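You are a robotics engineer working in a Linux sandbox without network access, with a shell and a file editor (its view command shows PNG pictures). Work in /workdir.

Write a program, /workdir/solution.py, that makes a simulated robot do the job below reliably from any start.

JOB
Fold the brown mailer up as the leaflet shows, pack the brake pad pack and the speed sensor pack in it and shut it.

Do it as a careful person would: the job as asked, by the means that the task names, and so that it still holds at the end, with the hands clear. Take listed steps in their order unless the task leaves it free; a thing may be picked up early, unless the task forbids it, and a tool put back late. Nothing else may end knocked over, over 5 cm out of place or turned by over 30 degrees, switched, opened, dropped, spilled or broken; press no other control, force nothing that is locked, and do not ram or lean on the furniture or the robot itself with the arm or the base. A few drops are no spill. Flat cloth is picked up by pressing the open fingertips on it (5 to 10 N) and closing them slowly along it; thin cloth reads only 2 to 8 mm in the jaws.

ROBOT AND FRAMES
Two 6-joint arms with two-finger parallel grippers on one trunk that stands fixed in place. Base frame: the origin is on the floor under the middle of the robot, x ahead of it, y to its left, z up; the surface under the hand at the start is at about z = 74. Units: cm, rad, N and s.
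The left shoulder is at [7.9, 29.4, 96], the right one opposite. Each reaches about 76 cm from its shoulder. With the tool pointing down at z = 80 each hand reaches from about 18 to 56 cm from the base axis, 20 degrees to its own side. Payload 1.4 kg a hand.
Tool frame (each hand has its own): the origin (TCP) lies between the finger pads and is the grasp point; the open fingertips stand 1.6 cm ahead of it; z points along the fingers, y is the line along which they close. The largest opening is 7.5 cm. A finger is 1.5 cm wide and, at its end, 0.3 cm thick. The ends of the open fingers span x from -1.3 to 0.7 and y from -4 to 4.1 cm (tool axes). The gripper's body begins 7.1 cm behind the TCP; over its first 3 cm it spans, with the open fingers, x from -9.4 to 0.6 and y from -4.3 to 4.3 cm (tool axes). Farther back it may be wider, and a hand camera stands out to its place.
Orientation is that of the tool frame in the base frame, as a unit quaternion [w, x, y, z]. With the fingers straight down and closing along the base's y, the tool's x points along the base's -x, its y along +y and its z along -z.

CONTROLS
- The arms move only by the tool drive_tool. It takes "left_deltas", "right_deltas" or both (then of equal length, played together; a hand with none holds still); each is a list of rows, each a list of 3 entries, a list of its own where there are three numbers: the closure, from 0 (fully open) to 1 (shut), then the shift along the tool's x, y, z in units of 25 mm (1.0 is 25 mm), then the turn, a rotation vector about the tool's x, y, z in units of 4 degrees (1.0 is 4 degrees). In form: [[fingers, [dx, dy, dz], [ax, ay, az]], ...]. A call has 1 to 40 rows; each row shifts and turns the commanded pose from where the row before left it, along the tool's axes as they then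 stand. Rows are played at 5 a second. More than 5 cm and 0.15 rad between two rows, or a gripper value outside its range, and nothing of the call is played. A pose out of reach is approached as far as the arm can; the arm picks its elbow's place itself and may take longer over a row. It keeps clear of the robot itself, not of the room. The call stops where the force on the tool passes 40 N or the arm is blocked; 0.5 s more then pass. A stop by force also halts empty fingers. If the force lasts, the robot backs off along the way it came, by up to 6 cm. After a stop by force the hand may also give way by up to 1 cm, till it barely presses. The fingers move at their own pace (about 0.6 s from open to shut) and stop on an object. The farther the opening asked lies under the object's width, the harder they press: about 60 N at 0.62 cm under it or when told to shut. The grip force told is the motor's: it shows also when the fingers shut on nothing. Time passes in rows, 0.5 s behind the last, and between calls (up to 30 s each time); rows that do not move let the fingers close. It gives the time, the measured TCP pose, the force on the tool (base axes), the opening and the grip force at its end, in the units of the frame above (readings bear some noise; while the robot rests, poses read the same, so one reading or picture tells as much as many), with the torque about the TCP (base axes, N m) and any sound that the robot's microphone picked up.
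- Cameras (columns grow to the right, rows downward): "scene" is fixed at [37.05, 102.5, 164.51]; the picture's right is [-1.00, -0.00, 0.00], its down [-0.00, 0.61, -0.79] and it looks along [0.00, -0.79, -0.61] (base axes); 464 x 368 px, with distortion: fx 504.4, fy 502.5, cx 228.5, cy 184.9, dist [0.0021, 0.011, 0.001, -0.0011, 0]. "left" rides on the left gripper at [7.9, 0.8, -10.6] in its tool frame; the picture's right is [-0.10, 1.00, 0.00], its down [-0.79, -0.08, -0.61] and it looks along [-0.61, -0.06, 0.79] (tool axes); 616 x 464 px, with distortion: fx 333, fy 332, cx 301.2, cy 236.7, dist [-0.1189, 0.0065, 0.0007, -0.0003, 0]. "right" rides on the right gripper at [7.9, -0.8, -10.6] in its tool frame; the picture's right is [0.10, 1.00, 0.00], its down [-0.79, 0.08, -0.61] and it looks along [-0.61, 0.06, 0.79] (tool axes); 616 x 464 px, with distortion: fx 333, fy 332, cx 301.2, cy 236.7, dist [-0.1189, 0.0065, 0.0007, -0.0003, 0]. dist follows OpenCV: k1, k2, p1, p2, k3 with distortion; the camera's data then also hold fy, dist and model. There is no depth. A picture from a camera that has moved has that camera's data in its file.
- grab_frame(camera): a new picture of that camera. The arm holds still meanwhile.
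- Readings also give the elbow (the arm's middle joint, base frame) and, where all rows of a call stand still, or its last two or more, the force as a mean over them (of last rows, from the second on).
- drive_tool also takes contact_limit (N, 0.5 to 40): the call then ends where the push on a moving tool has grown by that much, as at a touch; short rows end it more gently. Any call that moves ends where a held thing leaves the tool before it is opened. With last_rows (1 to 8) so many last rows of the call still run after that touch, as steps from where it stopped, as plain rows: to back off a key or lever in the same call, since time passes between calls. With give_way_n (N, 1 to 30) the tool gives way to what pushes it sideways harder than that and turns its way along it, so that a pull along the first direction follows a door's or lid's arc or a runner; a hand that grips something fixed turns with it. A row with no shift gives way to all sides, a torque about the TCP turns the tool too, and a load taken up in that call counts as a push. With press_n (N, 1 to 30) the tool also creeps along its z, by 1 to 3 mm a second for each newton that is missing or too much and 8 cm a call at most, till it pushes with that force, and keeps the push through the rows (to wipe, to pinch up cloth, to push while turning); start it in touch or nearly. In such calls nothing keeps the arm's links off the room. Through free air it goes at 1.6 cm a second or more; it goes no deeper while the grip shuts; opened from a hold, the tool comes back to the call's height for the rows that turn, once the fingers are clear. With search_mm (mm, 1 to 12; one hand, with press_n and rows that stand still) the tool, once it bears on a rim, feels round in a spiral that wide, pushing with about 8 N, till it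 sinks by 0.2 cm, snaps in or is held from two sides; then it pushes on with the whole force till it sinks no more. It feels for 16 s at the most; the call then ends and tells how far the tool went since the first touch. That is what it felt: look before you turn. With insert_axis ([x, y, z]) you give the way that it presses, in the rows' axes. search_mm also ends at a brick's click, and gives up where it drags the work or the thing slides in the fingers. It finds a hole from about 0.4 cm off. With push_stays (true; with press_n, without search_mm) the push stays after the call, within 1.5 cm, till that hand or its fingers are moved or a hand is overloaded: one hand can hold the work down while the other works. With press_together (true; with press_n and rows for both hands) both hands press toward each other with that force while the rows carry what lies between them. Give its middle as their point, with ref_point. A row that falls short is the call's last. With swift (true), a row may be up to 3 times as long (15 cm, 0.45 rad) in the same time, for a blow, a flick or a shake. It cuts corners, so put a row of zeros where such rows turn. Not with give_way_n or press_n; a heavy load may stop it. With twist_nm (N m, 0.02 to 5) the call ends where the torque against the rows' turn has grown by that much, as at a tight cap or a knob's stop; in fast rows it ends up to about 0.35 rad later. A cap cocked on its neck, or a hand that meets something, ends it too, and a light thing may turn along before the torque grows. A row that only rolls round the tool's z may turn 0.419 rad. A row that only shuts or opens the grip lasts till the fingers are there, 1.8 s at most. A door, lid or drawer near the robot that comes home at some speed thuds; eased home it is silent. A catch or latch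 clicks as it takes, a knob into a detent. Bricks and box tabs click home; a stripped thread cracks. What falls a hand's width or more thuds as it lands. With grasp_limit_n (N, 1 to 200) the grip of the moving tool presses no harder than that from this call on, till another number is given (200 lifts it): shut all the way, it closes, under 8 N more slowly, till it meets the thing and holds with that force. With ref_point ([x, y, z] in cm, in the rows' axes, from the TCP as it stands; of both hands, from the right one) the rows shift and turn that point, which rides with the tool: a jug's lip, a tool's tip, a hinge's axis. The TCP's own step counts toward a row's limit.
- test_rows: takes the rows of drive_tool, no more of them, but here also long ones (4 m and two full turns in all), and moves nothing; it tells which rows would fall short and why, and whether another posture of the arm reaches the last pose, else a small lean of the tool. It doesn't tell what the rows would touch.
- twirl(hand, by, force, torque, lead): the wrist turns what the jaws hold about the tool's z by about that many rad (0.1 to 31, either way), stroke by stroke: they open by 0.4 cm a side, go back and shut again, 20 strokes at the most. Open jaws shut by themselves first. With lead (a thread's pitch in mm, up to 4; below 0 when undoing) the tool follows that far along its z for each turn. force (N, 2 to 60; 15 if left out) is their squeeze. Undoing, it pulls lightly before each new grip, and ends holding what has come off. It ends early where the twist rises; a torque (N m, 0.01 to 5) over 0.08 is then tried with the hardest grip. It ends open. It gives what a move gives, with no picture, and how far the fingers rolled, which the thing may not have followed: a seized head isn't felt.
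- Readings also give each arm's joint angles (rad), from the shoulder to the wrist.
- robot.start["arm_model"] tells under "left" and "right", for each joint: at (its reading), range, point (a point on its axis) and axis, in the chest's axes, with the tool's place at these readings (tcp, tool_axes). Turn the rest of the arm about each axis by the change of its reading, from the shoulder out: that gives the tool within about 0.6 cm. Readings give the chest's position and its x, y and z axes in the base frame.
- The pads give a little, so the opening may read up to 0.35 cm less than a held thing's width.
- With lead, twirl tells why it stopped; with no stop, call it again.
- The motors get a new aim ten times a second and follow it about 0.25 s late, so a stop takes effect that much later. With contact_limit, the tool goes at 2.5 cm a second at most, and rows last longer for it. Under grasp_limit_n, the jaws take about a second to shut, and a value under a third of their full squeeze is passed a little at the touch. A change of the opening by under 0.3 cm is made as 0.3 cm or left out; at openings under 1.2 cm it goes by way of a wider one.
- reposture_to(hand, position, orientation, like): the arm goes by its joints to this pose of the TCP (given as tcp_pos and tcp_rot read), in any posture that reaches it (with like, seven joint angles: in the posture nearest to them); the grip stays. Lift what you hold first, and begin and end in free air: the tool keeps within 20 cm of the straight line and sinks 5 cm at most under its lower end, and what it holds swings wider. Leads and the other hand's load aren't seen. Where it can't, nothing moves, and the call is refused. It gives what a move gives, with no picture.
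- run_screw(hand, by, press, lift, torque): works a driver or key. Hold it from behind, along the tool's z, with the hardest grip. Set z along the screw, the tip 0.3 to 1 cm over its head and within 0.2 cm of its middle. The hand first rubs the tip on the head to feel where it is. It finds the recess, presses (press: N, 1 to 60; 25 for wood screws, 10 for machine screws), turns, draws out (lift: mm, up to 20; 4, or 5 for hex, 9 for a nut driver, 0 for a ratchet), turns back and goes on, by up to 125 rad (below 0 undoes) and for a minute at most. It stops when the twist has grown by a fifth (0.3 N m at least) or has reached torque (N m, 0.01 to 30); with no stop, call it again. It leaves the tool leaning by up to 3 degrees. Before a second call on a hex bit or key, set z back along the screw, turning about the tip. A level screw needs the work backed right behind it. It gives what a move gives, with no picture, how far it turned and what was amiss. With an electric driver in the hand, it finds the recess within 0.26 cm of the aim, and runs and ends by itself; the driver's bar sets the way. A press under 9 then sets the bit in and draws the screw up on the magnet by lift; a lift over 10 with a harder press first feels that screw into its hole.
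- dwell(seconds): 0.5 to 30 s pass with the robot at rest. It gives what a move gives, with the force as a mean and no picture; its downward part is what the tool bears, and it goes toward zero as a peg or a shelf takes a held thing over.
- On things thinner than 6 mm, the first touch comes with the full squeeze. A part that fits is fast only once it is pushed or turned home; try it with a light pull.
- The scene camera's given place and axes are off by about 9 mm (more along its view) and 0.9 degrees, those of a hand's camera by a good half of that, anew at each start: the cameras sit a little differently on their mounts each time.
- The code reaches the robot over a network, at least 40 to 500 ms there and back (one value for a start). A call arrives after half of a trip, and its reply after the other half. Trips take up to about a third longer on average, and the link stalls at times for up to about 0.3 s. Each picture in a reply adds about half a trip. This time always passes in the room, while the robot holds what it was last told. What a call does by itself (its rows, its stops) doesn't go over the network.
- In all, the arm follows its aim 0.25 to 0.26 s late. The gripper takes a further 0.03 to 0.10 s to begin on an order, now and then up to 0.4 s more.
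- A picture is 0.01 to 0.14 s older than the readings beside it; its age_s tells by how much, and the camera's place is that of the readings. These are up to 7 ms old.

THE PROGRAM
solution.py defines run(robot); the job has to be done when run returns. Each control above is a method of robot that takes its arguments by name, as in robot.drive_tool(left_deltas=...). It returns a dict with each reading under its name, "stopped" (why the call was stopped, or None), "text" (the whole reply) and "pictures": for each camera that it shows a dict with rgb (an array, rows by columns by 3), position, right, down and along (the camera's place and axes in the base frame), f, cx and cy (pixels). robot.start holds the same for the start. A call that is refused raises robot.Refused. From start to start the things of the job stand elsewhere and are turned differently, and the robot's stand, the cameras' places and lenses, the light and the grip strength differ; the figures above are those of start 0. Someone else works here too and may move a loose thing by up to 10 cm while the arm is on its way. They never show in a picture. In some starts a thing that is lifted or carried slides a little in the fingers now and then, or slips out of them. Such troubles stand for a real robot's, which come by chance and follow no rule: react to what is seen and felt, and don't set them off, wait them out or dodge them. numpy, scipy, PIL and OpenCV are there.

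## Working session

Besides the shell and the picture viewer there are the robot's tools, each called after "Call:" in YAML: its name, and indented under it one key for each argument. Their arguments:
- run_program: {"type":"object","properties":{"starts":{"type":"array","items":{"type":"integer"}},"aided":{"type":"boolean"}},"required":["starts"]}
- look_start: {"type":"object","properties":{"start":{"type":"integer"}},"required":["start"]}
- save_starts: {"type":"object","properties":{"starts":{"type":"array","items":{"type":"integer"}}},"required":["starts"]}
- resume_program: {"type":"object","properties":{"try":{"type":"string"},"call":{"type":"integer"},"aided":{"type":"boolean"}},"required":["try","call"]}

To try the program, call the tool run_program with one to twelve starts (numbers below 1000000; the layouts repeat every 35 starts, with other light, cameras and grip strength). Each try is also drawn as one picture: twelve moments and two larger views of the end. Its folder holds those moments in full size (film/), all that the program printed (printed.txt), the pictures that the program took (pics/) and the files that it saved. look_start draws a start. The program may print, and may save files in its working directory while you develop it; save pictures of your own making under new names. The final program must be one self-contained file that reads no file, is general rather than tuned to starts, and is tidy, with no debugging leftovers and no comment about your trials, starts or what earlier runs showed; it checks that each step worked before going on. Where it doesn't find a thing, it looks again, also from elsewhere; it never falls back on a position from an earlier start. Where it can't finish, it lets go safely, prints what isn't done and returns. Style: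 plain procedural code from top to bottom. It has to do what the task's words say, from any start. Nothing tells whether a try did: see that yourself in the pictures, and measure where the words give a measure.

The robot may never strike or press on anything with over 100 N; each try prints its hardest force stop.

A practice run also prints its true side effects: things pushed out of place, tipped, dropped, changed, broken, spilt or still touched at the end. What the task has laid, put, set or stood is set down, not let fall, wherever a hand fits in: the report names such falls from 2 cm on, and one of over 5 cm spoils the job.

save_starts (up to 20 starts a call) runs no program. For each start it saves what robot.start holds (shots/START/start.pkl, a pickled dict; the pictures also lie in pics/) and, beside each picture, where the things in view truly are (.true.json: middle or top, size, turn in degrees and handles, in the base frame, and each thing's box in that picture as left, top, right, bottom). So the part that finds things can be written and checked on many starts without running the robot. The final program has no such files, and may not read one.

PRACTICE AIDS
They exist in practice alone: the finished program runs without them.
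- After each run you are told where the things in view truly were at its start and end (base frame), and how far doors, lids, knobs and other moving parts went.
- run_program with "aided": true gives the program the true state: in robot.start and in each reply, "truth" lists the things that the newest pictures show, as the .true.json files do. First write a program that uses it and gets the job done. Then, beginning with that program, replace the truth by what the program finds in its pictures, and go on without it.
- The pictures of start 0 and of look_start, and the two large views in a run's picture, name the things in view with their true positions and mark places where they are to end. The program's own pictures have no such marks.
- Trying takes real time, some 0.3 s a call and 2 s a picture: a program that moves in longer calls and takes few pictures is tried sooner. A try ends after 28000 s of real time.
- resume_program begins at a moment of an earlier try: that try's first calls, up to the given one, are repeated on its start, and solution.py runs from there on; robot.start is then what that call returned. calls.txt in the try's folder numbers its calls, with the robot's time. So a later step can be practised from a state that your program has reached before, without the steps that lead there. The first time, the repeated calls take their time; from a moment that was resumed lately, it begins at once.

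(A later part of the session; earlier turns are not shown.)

```bash
cd /workdir; ls; wc -l src/*; cat mk.sh; cat src/a_arm.py
```

```text
cal0.pkl
cal10.pkl
cal_off.py
err0.pkl
err0.py
err1.py
exp.py
exp_a.py
exp_lift.py
fit0.py
kin.py
kp.py
last.sh
lib0.py
mk.sh
mos.py
off.py
old
ov.py
ov2.py
pics
pr.sh
runs
shots
solution.py
src
start0
t.py
t2.py
tips0.py
tips1.py
top.py
tr.py
v
   284 src/a_arm.py
   140 src/d_model.py
   201 src/e_plan.py
   324 src/f_cam.py
   131 src/g_hands.py
   116 src/h_find.py
   139 src/i_packs.py
   114 src/j_place.py
   273 src/k_fold.py
   112 src/l_lid.py
    69 src/m_job.py
   113 src/x_dev.py
  2016 total
cd /workdir; cat src/[a-w]_*.py src/x_dev.py ${1:-exp.py} > solution.py
import cv2
import numpy as np
from scipy.optimize import least_squares
from scipy.spatial.transform import Rotation

TABLE = 74.0
HANDS = ("left", "right")
SIDE = {"left": 1, "right": -1}
OTHER = {"left": "right", "right": "left"}
DOWN = np.diag([-1.0, 1.0, -1.0])
TIP = 1.6
JAW = 7.5
BACKLASH = np.array([3.2, 1.5, 0.5, 3.3, 3.3, 4.5]) * 1e-3
DRAG_UP = np.array([6.0, 23.0, 13.0, 22.0, 19.0, 19.0]) * 1e-3
DRAG_DOWN = np.array([6.0, 29.0, 20.0, 24.0, 20.0, 19.0]) * 1e-3
STIFFNESS = np.array([80.0, 80.0, 80.0, 10.0, 10.0, 10.0])
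# An arm's errors: joint offsets, camera shift and turn, sag of four joints, shoulder shift and turn.
ERROR_MEAN = np.r_[np.zeros(12), 0.008, 0.009, 0.011, -0.005, 0, 0, 0, 0, -0.008, 0]
ERROR_SPREAD = np.r_[0.012, 0.02, 0.02, 0.035, 0.035, 0.04, [0.5] * 3, [0.008] * 3, [0.006] * 4, 0.6, 0.4, 0.25, [0.006] * 3]

S = {}


class Hitch(Exception):
    """A step could not be done this time."""


# ---------------------------------------------------------------- geometry

def turn(axis, degrees):
    return Rotation.from_euler(axis, degrees, degrees=True).as_matrix()


def spin(vector):
    return cv2.Rodrigues(np.asarray(vector, float))[0]


def unspin(R):
    return Rotation.from_matrix(R).as_rotvec()


def unit(v):
    v = np.asarray(v, float)
    return v / np.linalg.norm(v)


def frame(z, x):
    z = unit(z)
    x = unit(np.asarray(x, float) - z * np.dot(x, z))
    return np.c_[x, np.cross(z, x), z]


def wrap(degrees):
    return (degrees + 180.0) % 360.0 - 180.0


# ---------------------------------------------------------------- the arms

def about(axis, angle):
    """The turn about one of the three axes, for any number of angles."""
    R = np.zeros(np.shape(angle) + (3, 3))
    a, b = (axis + 1) % 3, (axis + 2) % 3
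    R[..., axis, axis] = 1
    R[..., a, a] = R[..., b, b] = np.cos(angle)
    R[..., b, a] = np.sin(angle)
    R[..., a, b] = -R[..., b, a]
    return R


def links(hand, q):
    """The shoulder, the elbow, the forearm's end and the wrist, for any number of postures."""
    slopes = np.stack([0 * q[..., 0] + np.pi / 2, q[..., 1], q[..., 1] + q[..., 2] - 0.2402, q[..., 1:4].sum(-1)])
    lengths = np.array([2, 26.4, 25.22, 7.4]).reshape((4,) + (1,) * (q.ndim - 1))
    out, up = np.cumsum(lengths * np.sin(slopes), 0), np.cumsum(lengths * np.cos(slopes), 0)
    return np.stack([6 + out * np.cos(q[..., 0]), 30 * SIDE[hand] + out * np.sin(q[..., 0]), 96 + up], -1)


def forward(hand, q):
    """The TCP's pose at the given joint angles, as the robot reckons it."""
    R = about(2, q[..., 0]) @ about(1, q[..., 1:4].sum(-1) - np.pi) @ about(0, q[..., 4]) @ about(2, q[..., 5]) @ DOWN
    return links(hand, q)[3] + 16.63 * R[..., 2] + 4.4 * R[..., 0], R


def inverse(hand, p, R):
    """The joint angles for poses, and the room that is left to the nearest limit (below 0: out of reach)."""
    w = p - 16.63 * R[..., 2] - 4.4 * R[..., 0] - [6, 30 * SIDE[hand], 96]
    yaw = np.arctan2(w[..., 1], w[..., 0])
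    M = about(2, -yaw) @ R @ DOWN
    pitch, roll = np.arctan2(M[..., 0, 2], M[..., 2, 2]), np.arctan2(M[..., 1, 0], M[..., 1, 1])
    lean = -np.arcsin(np.clip(M[..., 1, 2], -1, 1))
    out, up = np.hypot(w[..., 0], w[..., 1]) - 2 + 7.4 * np.sin(pitch), w[..., 2] + 7.4 * np.cos(pitch)
    span = np.hypot(out, up)
    bend = np.arccos(np.clip((span ** 2 - 26.4 ** 2 - 25.22 ** 2) / (2 * 26.4 * 25.22), -1, 1))
    shoulder = np.arctan2(out, up) - np.arctan2(25.22 * np.sin(bend), 26.4 + 25.22 * np.cos(bend))
    elbow = bend + 0.2402
    q = np.stack([yaw, shoulder, elbow, pitch - shoulder - elbow + np.pi, lean, roll], -1)
    return q, np.min([(51.62 - span) / 10, 1.536 - abs(q[..., 3]), 1.536 - abs(lean), 2.06 - abs(roll), 3.05 - elbow], 0)


def deflection(q, errors):
    """How far the links stand from what the motors read: offsets, and sag under their own weight."""
    pitch = q[1] + q[2] + q[3] - np.pi
    wrist = -np.sin(pitch) * (7.4 + 5.6 * np.cos(q[4]))
    elbow = wrist + 50.4 * np.sin(q[1] + q[2] - 0.2402)
    shoulder = elbow + 92.4 * np.sin(q[1])
    load = np.array([shoulder / 100, elbow / 50, wrist / 10, np.sin(q[4]) * np.cos(pitch)])
    return errors[:6] + np.r_[0, errors[12:16] * load, 0]


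def true_pose(hand, q, lag=0.0, errors=None):
    errors = S[hand]["errors"] if errors is None else errors
    p, R = forward(hand, q + deflection(q, errors) - BACKLASH * lag)
    foot, lean = np.array([6, 30 * SIDE[hand], 92.0]), spin(errors[19:22])
    return foot + lean @ (p - foot) + errors[16:19], lean @ R


def joints_for(hand, p, R):
    """The motor angles that truly bring the TCP to a pose, and the room left to the limits."""
    errors = S[hand]["errors"]
    foot, lean = np.array([6, 30 * SIDE[hand], 92.0]), spin(errors[19:22])
    q, room = inverse(hand, foot + lean.T @ (p - errors[16:19] - foot), lean.T @ R)
    q = q - deflection(q - deflection(q, errors), errors)
    return q, min(room, 1.536 - abs(q[3]), 1.536 - abs(q[4]), 2.06 - abs(q[5]))


def jacobian(hand, q):
    p, R = forward(hand, q)
    moved = [forward(hand, q + 1e-5 * e) for e in np.eye(6)]
    return np.array([np.r_[a - p, unspin(B @ R.T)] for a, B in moved]).T / 1e-5


def effort(hand, q, force):
    """How far the motors have to aim beyond q for the fingertips to push with a force."""
    if not np.any(force):
        return np.zeros(6)
    moment = np.cross(TIP * forward(hand, q)[1][:, 2], force[:3]) + 100 * force[3:]
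    return jacobian(hand, q).T @ np.r_[force[:3], moment] / 100 / STIFFNESS


def take_readings(reply):
    S["reply"] = reply
    S["clicks"] += str(reply.get("heard")).count("click")
    for hand in HANDS:
        arm, j, side = S[hand], reply[hand + "_joint angles"], SIDE[hand]
        arm["q"] = np.array([-side * j[0], j[1], j[3], j[4], side * (j[5] - np.pi / 2), side * j[6]])
        arm["opening"], arm["squeeze"] = reply[hand + "_opening"], reply[hand + "_finger_force"]
        arm.setdefault("aim", arm["q"].copy())
        arm.setdefault("asked", arm["opening"])
        pull = arm["aim"] - arm["q"] - effort(hand, arm["q"], arm["force"])
        arm["lag"] = np.clip(pull / np.where(pull > 0, DRAG_UP, DRAG_DOWN), -1, 1)


def set_up(robot):
    S.clear()
    S.update(robot=robot, box=np.array([200.0, 0, 0]), home=np.array([43.0, 0, -90]), folds=dict(FLAT), packs={}, packed={}, clicks=0,
             inside=np.full(GRID.shape[:2], 99.0), apart=np.full(GRID.shape[:2], 99.0),
             spread=np.diag(np.r_[np.zeros(FOLDS.stop), ERROR_SPREAD, ERROR_SPREAD] ** 2))
    for hand in HANDS:
        S[hand] = {"errors": ERROR_MEAN.copy(), "force": np.zeros(6), "load": 0.0, "whites": []}
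    take_readings(robot.start)


def pose_of(hand):
    """Where the fingertips truly are, and the tool's axes."""
    p, R = true_pose(hand, S[hand]["q"], S[hand]["lag"])
    return p + TIP * R[:, 2], R


def play(aims):
    """Plays, for each hand named, a list of (motor aim, opening). Says whether all of it was played."""
    count = max(len(steps) for steps in aims.values())
    steps = {hand: [(S[hand]["aim"], None)] + list(s) + [s[-1]] * (count - len(s)) for hand, s in aims.items()}
    rows, ends = {hand: [] for hand in aims}, {hand: [] for hand in aims}
    for k in range(count):
        parts = 1
        for hand, s in steps.items():
            (p0, R0), (p1, R1) = forward(hand, s[k][0]), forward(hand, s[k + 1][0])
            parts = max(parts, int(max(np.linalg.norm(p1 - p0) / 4.6, np.linalg.norm(unspin(R0.T @ R1)) / 0.14)) + 1)
        for hand, s in steps.items():
            between, closure = np.linspace(s[k][0], s[k + 1][0], parts + 1), float(np.clip(1 - s[k + 1][1] / JAW, 0, 1))
            for q0, q1 in zip(between[:-1], between[1:]):
                (p0, R0), (p1, R1) = forward(hand, q0), forward(hand, q1)
                rows[hand].append([closure, (R0.T @ (p1 - p0) / 2.5).tolist(), (np.degrees(unspin(R0.T @ R1)) / 4).tolist()])
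                ends[hand].append((q1, s[k + 1][1]))
    total = len(next(iter(rows.values())))
    for first in range(0, total, 40):
        last = min(first + 40, total) - 1
        reply = S["robot"].drive_tool(**{hand + "_deltas": rows[hand][first:last + 1] for hand in rows})
        for hand in rows:
            S[hand]["aim"], S[hand]["asked"] = ends[hand][last]
        take_readings(reply)
        dev_reply(reply)
        if reply["stopped"] or "out of reach" in reply["text"]:
            idle = {hand: [(S[hand]["aim"], S[hand]["asked"])] for hand in HANDS if hand not in rows and S[hand]["force"].any()}
            S["slipped"] = "left the tool" in (reply["stopped"] or "")
            for hand in HANDS if reply["stopped"] else rows:
                S[hand].update(aim=S[hand]["q"].copy(), force=S[hand]["force"] * (S["slipped"] and hand in idle))
            if S["slipped"] and idle:
                play(idle)
            return False
    return True


def within_limits(q):
    return np.clip(q, [-2.5, -1.5, 0.27, -1.53, -1.53, -2.05], [2.5, 2.05, 3.04, 1.53, 1.53, 2.05])


def against_friction(hand, route):
    """For a route of (posture, opening, force), motor aims that lead each joint by its friction and its load."""
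    arm = S[hand]
    lag, before, aims = arm["lag"], arm["q"], []
    for q, opening, force in route:
        lag = np.clip(lag + (q - before) / 0.003, -1, 1)
        before, arm["force"] = q, force
        lead = lag * (np.where(lag > 0, DRAG_UP, DRAG_DOWN) + BACKLASH) + effort(hand, q, force)
        aims.append((within_limits(q + lead), opening))
    return aims


def stop(tip, R=np.eye(3), opening=0.0, force=(0, 0, 0), step=1.5, exact=0.0, **more):
    """A point on a hand's way: step is its pace there in cm a row, exact how near it has to come."""
    return dict(tip=np.asarray(tip, float), R=R, opening=opening, force=np.r_[force, 0, 0, 0.0][:6], step=step, exact=exact, **more)


def route_through(hand, way):
    route, last = [], stop(*pose_of(hand), opening=S[hand]["asked"], force=S[hand]["force"])
    for goal in way:
        swing = unspin(last["R"].T @ goal["R"])
        rows = max(np.linalg.norm(goal["tip"] - last["tip"]) / goal["step"], np.linalg.norm(swing) / min(0.13, 0.1 * goal["step"]),
                   np.linalg.norm(goal["force"] - last["force"]) / 3, abs(goal["opening"] - last["opening"]) / goal["step"] / 1.5)
        rows = goal.get("rows", int(rows) + 1)
        for t in np.arange(1, rows + 1) / rows:
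            tip, opening, force = [last[key] + (goal[key] - last[key]) * t for key in ("tip", "opening", "force")]
            R = last["R"] @ spin(swing * t)
            q, room = joints_for(hand, tip - TIP * R[:, 2], R)
            if room < -0.1:
                raise Hitch("a pose is out of the %s arm's reach" % hand)
            route.append((q, opening, force))
        last = goal
    return route


def move(hand, way):
    """Takes the fingertips along a way of stops. Says whether nothing stopped them."""
    first = 0
    for k, goal in enumerate(way):
        if goal["exact"] or goal.get("pause") or S.get('verbose',0)>1 or k == len(way) - 1:
            for _ in range(3):
                aims = against_friction(hand, route_through(hand, way[first:k + 1]))
                if play({hand: aims + aims[-1:] * int(goal.get("pause", 0) / 0.2)}):
                    break
                if not S["slipped"] or first < k:
                    return False
            if goal["exact"]:
                settle(hand, goal)
            dev_stop(hand, goal)
            if np.linalg.norm(pose_of(hand)[0] - goal["tip"]) > goal.get("near", 99):
                return False
            first = k + 1
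    return True


def settle(hand, goal, tries=4):
    """Corrects each joint by what it still misses."""
    arm = S[hand]
    wanted = joints_for(hand, goal["tip"] - TIP * goal["R"][:, 2], goal["R"])[0]
    for _ in range(tries):
        if not goal["exact"] < np.linalg.norm(pose_of(hand)[0] - goal["tip"]) < goal.get("mend", 1.2):
            break
        miss = wanted - (arm["q"] - BACKLASH * arm["lag"])
        drag = np.where(miss > 0, DRAG_UP, -DRAG_DOWN)
        rest = arm["q"] + effort(hand, arm["q"], arm["force"])
        aim = np.where((arm["aim"] - rest) / drag > 0.4, arm["aim"] + miss, rest + miss + 0.8 * drag)
        aim = np.where(np.abs(miss) > [0.0012, 0.0015, 0.0015, 0.003, 0.004, 0.01], aim, arm["aim"])
        if not play({hand: [(within_limits(aim), arm["asked"])]}):
            break


def jaws(hand, opening, rows=2):
    play({hand: [(S[hand]["aim"], opening)] * rows})


def wait(seconds):
    take_readings(S["robot"].dwell(seconds=seconds))
```

```bash
cd /workdir; cat src/d_model.py src/e_plan.py
```

```text
# ---------------------------------------------------------------- the mailer

def panel_table():
    """Each panel's parent, a point on its crease, the way it points from there, and its corners, all lying flat."""
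    def both(half):
        return half + [(-x, y) for x, y in half[::-1]]

    table = {"base": (None, (0, 5.65), (0, -1), both([(9.32, -5.65), (9.32, 5.65)])),
             "front": ("base", (0, -5.65), (0, -1), both([(9, -11.37), (9, -5.65)])),
             "back": ("base", (0, 5.65), (0, 1), both([(9, 5.65), (9, 11.45)])),
             "lid": ("back", (0, 11.45), (0, 1), both([(8.2, 11.45), (8.2, 22.43)])),
             "tuck": ("lid", (0, 22.43), (0, 1), both([(7.75, 22.43), (7.75, 25.2), (7.4, 26.4), (6.6, 27.25), (5.6, 27.5)]))}
    ear = [(9, 5.98), (14.1, 5.98), (14.1, 9.65), (11.6, 11.05), (9, 11.2)]
    for side, mark in ((1, "+"), (-1, "-")):
        for name, parent, corners in (
                ("front ear", "front", [(x, -y) for x, y in ear]),
                ("back ear", "back", ear),
                ("wing", "lid", [(8.2, 11.7), (9.2, 11.9), (10.2, 12.55), (11.3, 13.7), (13, 16.2), (13, 20.05), (8.2, 21.7)]),
                ("outer", "base", [(9.32, -5.8), (15.12, -5.8), (15.12, 5.8), (9.32, 5.8)]),
                ("top", "outer" + mark, [(15.12, -5.42), (15.8, -5.42), (15.8, 5.42), (15.12, 5.42)]),
                ("inner", "top" + mark, [(15.8, -5.42), (21.3, -5.1), (21.3, 5.1), (15.8, 5.42)])):
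            table[name + mark] = (parent, (side * corners[0][0], 0), (side, 0), [(side * x, y) for x, y in corners])
    panels = {}
    for name, (parent, crease, outward, corners) in table.items():
        corners = np.array(corners, float)
        sides = np.roll(corners, -1, 0) - corners
        normals = sides[:, ::-1] * [1, -1] / np.linalg.norm(sides, axis=1)[:, None]
        normals *= np.sign(((corners - corners.mean(0)) * normals).sum(1))[:, None]
        panels[name] = {"parent": parent, "crease": np.r_[crease, MID], "axis": np.cross(np.r_[outward, 0.0], [0, 0, 1.0]),
                        "corners": corners, "normals": normals, "limits": (corners * normals).sum(1)}
    return panels


MID = 0.15
PANELS = panel_table()
FLAT = {name: 0.0 for name in PANELS}


def box_frame(box):
    """The mailer's origin and axes from its x, y, heading and, where it is lifted, its height."""
    return np.array([box[0], box[1], TABLE + sum(box[3:])]), turn("z", box[2])


def folded(folds):
    """For each panel, the turn and shift that take it from lying flat to where it is, in the mailer's frame."""
    places = {None: (np.eye(3), np.zeros(3))}
    for name, panel in PANELS.items():
        R, t = places[panel["parent"]]
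        own = spin(panel["axis"] * np.radians(folds[name]))
        places[name] = (R @ own, t + R @ (panel["crease"] - own @ panel["crease"]))
    return places


def on_panel(name, point, folds):
    R, t = folded(folds)[name]
    return R @ np.asarray(point, float) + t


def gaps_to_card(points, folds):
    """For each panel, its name and how far points, in the mailer's frame, are from it."""
    for name, (R, t) in list(folded(folds).items())[1:]:
        local = (points - t) @ R
        beside = np.maximum((local[..., :2] @ PANELS[name]["normals"].T - PANELS[name]["limits"]).max(-1), 0)
        yield name, np.hypot(beside, local[..., 2] - MID) - MID


# ---------------------------------------------------------------- the table, as a map with one cell a centimetre

GRID = np.stack(np.meshgrid(np.arange(-20, 105.0), np.arange(-90, 91.0), TABLE, indexing="ij"), -1)[:, :, 0]


def cell(points):
    cells = np.clip(np.round(np.asarray(points)[..., :2] - GRID[0, 0, :2]), 0, np.array(GRID.shape[:2]) - 1).astype(int)
    return cells[..., 0], cells[..., 1]


def gap_to_things(points):
    """How far points are from the things that are no part of the job; these are low or lean away."""
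    return S["apart"][cell(points)] + 0.45 * (points[..., 2] - TABLE)


def distance_out(mask):
    """How far each cell is outside a region; below 0 within it."""
    mask = mask.astype(np.uint8)
    return np.clip(cv2.distanceTransform(1 - mask, cv2.DIST_L2, 5) - cv2.distanceTransform(mask, cv2.DIST_L2, 5), -99, 99)


def largest(mask):
    _, labels, stats, _ = cv2.connectedComponentsWithStats(mask.astype(np.uint8))
    return labels == 1 + stats[1:, 4].argmax() if mask.any() else mask > 0


def hull_of(mask):
    hull = np.zeros(mask.shape, np.uint8)
    if mask.any():
        cv2.fillConvexPoly(hull, cv2.convexHull(np.argwhere(mask)[:, ::-1].astype(np.int32)), 1)
    return hull > 0


def opened(mask, size):
    return cv2.morphologyEx(mask.astype(np.uint8), cv2.MORPH_OPEN, np.ones((size, size))) > 0


def grown(mask, size):
    return cv2.dilate(mask.astype(np.uint8), np.ones((size, size))) > 0


# ---------------------------------------------------------------- the arms' bulk, as balls (x, y, z, radius)

def finger_balls():
    balls = []
    for depth, thick, back in ((0.2, 0.35, 0.7), (0.9, 0.5, 1.4), (1.7, 0.65, 2.2), (2.6, 0.9, 3.0), (3.6, 1.25, 4.0),
                               (4.8, 1.7, 5.2), (6.0, 2.3, 7.2), (7.2, 2.9, 9.4)):
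        for x in np.linspace(0.65 - thick / 2, thick / 2 - back, min(int((back + 0.65) / 0.9) + 1, 4)):
            balls.append([x, thick / 2, TIP - depth, thick / 2])
    return np.array(balls)


FINGER = finger_balls()
BODY = np.array([[x, y, -8.1, 1.7] for x in (-8, -5.6, -3.2, -0.8) for y in (-3.2, 0, 3.2)]
                + [[-4.4, 0, -11, 3.1], [-4.4, 0, -14, 3.1], [8.8, 0, -11.8, 2.3], [5.5, 0, -13, 1.2], [2, 0, -13, 1.2]])
# The balls that make up each finger, the hand, its camera, the wrist, the forearm and the upper arm.
LIMBS = [np.arange(len(FINGER)), len(FINGER) + np.arange(len(FINGER))] + [
    2 * len(FINGER) + np.array(limb) for limb in (range(14), (14, 15, 16), (17, 18, 22), range(22, 28), (19, 20, 21))]


def arm_balls(hand, q, opening):
    """The balls of an arm, in the base frame, for any number of postures; the fingers' come first."""
    p, R = forward(hand, q)
    fingers = FINGER + [0, opening / 2, 0, 0]
    own = np.r_[fingers, fingers * [1, -1, 1, 1], BODY]
    centres = p[..., None, :] + own[:, :3] @ np.swapaxes(R, -1, -2)
    shoulder, elbow, knuckle, wrist = links(hand, q)
    hinge = about(2, q[..., 0])[..., 1]
    crook = elbow + 0.24 * np.cross(knuckle - elbow, hinge)
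    chain = [wrist, wrist + 0.7 * np.cross(wrist - knuckle, hinge), elbow, (elbow + shoulder) / 2, 0.75 * elbow + 0.25 * shoulder]
    chain += [knuckle + (crook - knuckle) * t for t in (0, 0.2, 0.4, 0.6, 0.8, 1)]
    return np.concatenate([centres, np.stack(chain, -2)], -2), np.r_[own[:, 3], [3.7] * len(chain)]


# ---------------------------------------------------------------- choosing how the hands stand

UP = np.array([0.0, 0.0, 1.0])
FINGERS = 2 * len(FINGER)
TIPS = np.r_[np.tile(FINGER[:, 2] > -0.5, 2), np.zeros(len(BODY) + 11, bool)]
HULL = np.array([[0, 3.3, -0.4, 3.5], [0, -3.3, -0.4, 3.5], [-4.3, 0, -7.3, 8.5], [8.7, 0, -12.1, 3.5]])
SWAYING = ("lid", "tuck", "wing+", "wing-")
COARSE = np.r_[np.tile((FINGER[:, 2] > 1.2) | (FINGER[:, 2] < -2.5), 2), np.ones(len(BODY) + 11, bool)]


def to_room(point):
    origin, B = box_frame(S["box"])
    return origin + B @ np.asarray(point, float)


def to_mailer(points, box=None):
    origin, B = box_frame(S["box"] if box is None else box)
    return (points - origin) @ B


def pokes(toward, spread, tilts, best):
    """Tool axes that point down and, tilted, toward a heading or beside it, at any roll; with what each costs."""
    options = []
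    for tilt in tilts:
        for aside in spread if tilt else [0]:
            R = turn("z", np.degrees(np.arctan2(toward[1], toward[0])) + aside) @ turn("y", -tilt) @ DOWN
            options += [(R @ turn("z", roll), abs(tilt - best) / 150 + abs(aside) / 300) for roll in range(0, 360, 30)]
    return options


def straddles(across, pitches, best=0.0):
    """Tool axes whose fingers close along a line, pitched about it; with what each costs."""
    across = unit(across)
    z = unit(across * across[2] - UP)
    return [(spin(across * np.radians(pitch)) @ frame(z, flip * np.cross(across, z)), abs(pitch - best) / 150)
            for pitch in pitches for flip in (1, -1)]


def clearance(centres, radii, at):
    """How clear an arm's balls are, at a stop, of the card, the table and the packs: 1 is ample, 0 touches.

    The fingertips may touch the panels that the stop names under touch, the whole fingers those under grip.
    """
    local, folds = to_mailer(centres, at.get("box")), dict(S["folds"], **at.get("folds", {}))
    finger = np.arange(len(radii)) < FINGERS
    ample, gap = np.where(finger, 0.5, 1.3), np.full(local.shape[:-1], 99.0)
    for name, near in gaps_to_card(local, folds):
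        if name in at.get("clasp", ()):
            continue
        if name in at.get("grip", ()):
            near = near + 99 * finger
        elif name in at.get("touch", ()):
            near = near + 99 * TIPS + 0.4 * finger
        elif name in SWAYING:
            near = near - at.get("sway", 0.1) * np.maximum(local[..., 2] - 3, 0)
        gap = np.minimum(gap, near)
    gap = np.min([gap, np.where(TIPS, 99, centres[..., 2] - TABLE), gap_to_things(centres)], 0)
    for name, pack in S["packs"].items():
        if name not in at.get("grip", ()):
            near = (centres - pack["at"]) @ turn("z", pack["yaw"]) - [0, 0, pack["size"][2] / 2]
            gap = np.minimum(gap, np.linalg.norm(np.maximum(np.abs(near) - pack["size"] / 2, 0), axis=-1) - 0.5)
    return ((gap - radii) / ample).min(-1)


def gap_to_body(hand, q):
    """How far the hull that the robot keeps round a hand is from its chest and shoulders."""
    p, R = forward(hand, q)
    centres = np.abs(p[..., None, :] + HULL[:, :3] @ np.swapaxes(R, -1, -2))
    chest = np.linalg.norm(np.maximum(centres - [14.6, 40, 85.3], 0), axis=-1)
    shoulder = np.linalg.norm(np.maximum(np.abs(centres - [6.8, 30, 92]) - [0, 0, 5], 0), axis=-1) - 3.7
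    return (np.minimum(chest, shoulder) - HULL[:, 3]).min(-1)


def gap_between(a, a_radii, b, b_radii):
    a, b = a[..., COARSE, :], b[..., COARSE, :]
    squares = (a ** 2).sum(-1)[..., :, None] + (b ** 2).sum(-1)[..., None, :] - 2 * a @ np.swapaxes(b, -1, -2)
    return (np.sqrt(np.maximum(squares, 0)) - a_radii[COARSE, None] - b_radii[COARSE]).min((-1, -2))


def rate(hand, way, options, keep):
    """The best of the options (axes, cost, shift) for a hand to go a way: (score, axes, shift, balls at each stop)."""
    axes, costs = np.array([o[0] for o in options]), np.array([o[1] for o in options])
    shifts = np.array([o[2] if len(o) > 2 else np.zeros(3) for o in options])
    postures, score = [], np.ones(len(options))
    for s in way:
        origin, B = box_frame(s.get("box", S["box"]))
        R = B @ s["R"] @ axes
        q, room = inverse(hand, origin + (s["tip"] + shifts @ s["R"].T) @ B.T - TIP * R[..., 2], R)
        postures.append(q)
        score = np.min([score, (room - 0.03) / 0.15, (gap_to_body(hand, q) - 0.8 - np.linalg.norm(s["force"]) / 8) / 2.5], 0)
    alive, balls = np.nonzero(score > 0)[0], []
    if not len(alive):
        return []
    for s, q in zip(way, postures):
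        balls.append(arm_balls(hand, q[alive], s["opening"]))
        score[alive] = np.minimum(score[alive], clearance(*balls[-1], s))
    centres = np.stack([b[0] for b in balls], 1).astype(np.float32)
    order = [k for k in np.argsort(costs[alive] - score[alive])[:keep] if score[alive[k]] > 0]
    return [dict(score=score[alive[k]], cost=costs[alive[k]], axes=axes[alive[k]], shift=shifts[alive[k]], balls=centres[k],
                 radii=balls[0][1]) for k in order]


def grips(inward, pitches, best=0.0):
    """Tool axes, in a flat panel's frame, that take it by its faces; with what each costs."""
    z = np.r_[inward, 0.0]
    return [(turn("z", p) @ frame(z, flip * np.cross(UP, z)), abs(p - best) / 150) for p in pitches for flip in (1, -1)]


def shifted(options, shifts):
    """Each of the options at each of some shifts (x, y, z, cost)."""
    return [(R, cost + shift[3], np.array(shift[:3], float)) for R, cost in options for shift in shifts]


def holding_way(way):
    return [stop([0, 0, 0.3], force=-20 * UP, folds=s.get("folds", {}), touch=s.get("under", ("base", "outer+", "outer-"))) for s in way]


def holds(spots):
    """Ways to press a closed hand on any of some spots (x, y, z, cost)."""
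    return shifted([(R, np.arccos(-R[2, 2]) / 4) for R, _ in pokes([1, 0], range(0, 360, 30), (0, 15, 28, 40), 0)[::2]], spots)


def standing(hand):
    """An arm where it is, in the form of a rated option."""
    centres, radii = arm_balls(hand, S[hand]["q"] + deflection(S[hand]["q"], S[hand]["errors"]), S[hand]["opening"])
    return dict(score=1.0, cost=0.0, balls=centres[None], radii=radii)


def best_plan(way, options, other_way=None, other_options=None, hands=HANDS):
    """Which hand goes a way and how, and how the other goes its own (without one, it stays where it is); or None."""
    best, plan = -9.0, None
    for hand in hands:
        firsts = rate(hand, way, options, 40)
        seconds = rate(OTHER[hand], other_way, other_options, 250) if firsts and other_way else [standing(OTHER[hand])]
        count = min(len(way), len(other_way or way))
        for first in firsts if seconds else []:
            if first["score"] - first["cost"] <= best:
                break
            apart = gap_between(first["balls"][:count], first["radii"], np.array([s["balls"][:count] for s in seconds]), first["radii"]).min(1)
            score = np.minimum(np.minimum([s["score"] for s in seconds], (apart - 2.5) / 3.5), first["score"])
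            total = np.where(score > 0, score - first["cost"] - [s["cost"] for s in seconds], -9)
            if total.max() > best:
                k = total.argmax()
                best, plan = total[k], dict(first, hand=hand, score=score[k], other=dict(seconds[k], hand=OTHER[hand]))
    return plan


def choose(*ways, **hands):
    plan = best_plan(*ways, **hands)
    if plan is None:
        raise Hitch("the hands find no room for this")
    dev_plan(plan)
    return plan


def in_room(plan, way):
    """A way in the mailer's frame, as the chosen hand goes it."""
    stops = []
    for s in way:
        origin, B = box_frame(s.get("box", S["box"]))
        stops.append(dict(s, tip=origin + B @ (s["tip"] + s["R"] @ plan["shift"]), R=B @ s["R"] @ plan["axes"], force=(s["force"].reshape(2, 3) @ B.T).ravel()))
    return stops


def travel(hand, goal):
    """Goes to a stop through free air, by the joints, over or round whatever is in the way."""
    arm, other = S[hand], S[OTHER[hand]]
    if np.abs(arm["aim"] - arm["q"]).max() > 0.06 and not arm["force"].any():
        arm["aim"] = arm["q"] + np.clip(arm["aim"] - arm["q"], -0.5 * DRAG_DOWN, 0.5 * DRAG_UP)
    start, end = arm["q"], within_limits(joints_for(hand, goal["tip"] - TIP * goal["R"][:, 2], goal["R"])[0])
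    obstacle = arm_balls(OTHER[hand], other["q"], other["opening"])
    opening = max(arm["asked"], goal["opening"])
    chance, best, t = np.random.default_rng(0), (-99.0, None), np.linspace(0, 1, 12)[:, None]
    for attempt in range(80):
        lift = np.array([0, -0.12 * min(attempt, 3 + attempt % 3), 0, 0, 0, 0])
        vias = [within_limits(q + lift + chance.normal(0, [0.3, 0.15, 0.15, 0.2, 0.2, 0.3]) * (attempt > 5)) for q in (start, end)]
        corners = [start] + vias + [end]
        path = np.concatenate([a + (b - a) * t for a, b in zip(corners[:-1], corners[1:])])
        centres, radii = arm_balls(hand, path + deflection(start, arm["errors"]), opening)
        clear = np.min([clearance(centres, radii + arm["load"] * TIPS, {}) / 2.5,
                        gap_between(centres, radii, *obstacle) / 5, gap_to_body(hand, path) / 2.5], 0)
        tips = forward(hand, path)[0]
        needed = np.minimum(min(clear[0], 1) + np.linalg.norm(tips - tips[0], axis=1) / 8 - 0.15,
                            min(clear[-1], 1) + np.linalg.norm(tips - tips[-1], axis=1) / 8 - 0.15)
        margin = (clear - np.minimum(needed, 1)).min()
        if margin > best[0]:
            best = margin, corners
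        if margin >= 0:
            break
    dev_travel(hand, attempt, best[0])
    route = []
    for a, b in zip(best[1][:-1], best[1][1:]):
        rows = int(np.ceil(max(np.linalg.norm(forward(hand, a)[0] - forward(hand, b)[0]) / 3.5, np.abs(a - b).max() / 0.125)))
        route += [(a + (b - a) * k / rows, arm["asked"], np.zeros(6)) for k in range(1, rows + 1)]
    route.append((end, goal["opening"], np.zeros(6)))
    if not play({hand: against_friction(hand, route)}):
        raise Hitch("the %s arm was stopped on its way" % hand)
    if goal["exact"]:
        settle(hand, goal)
```

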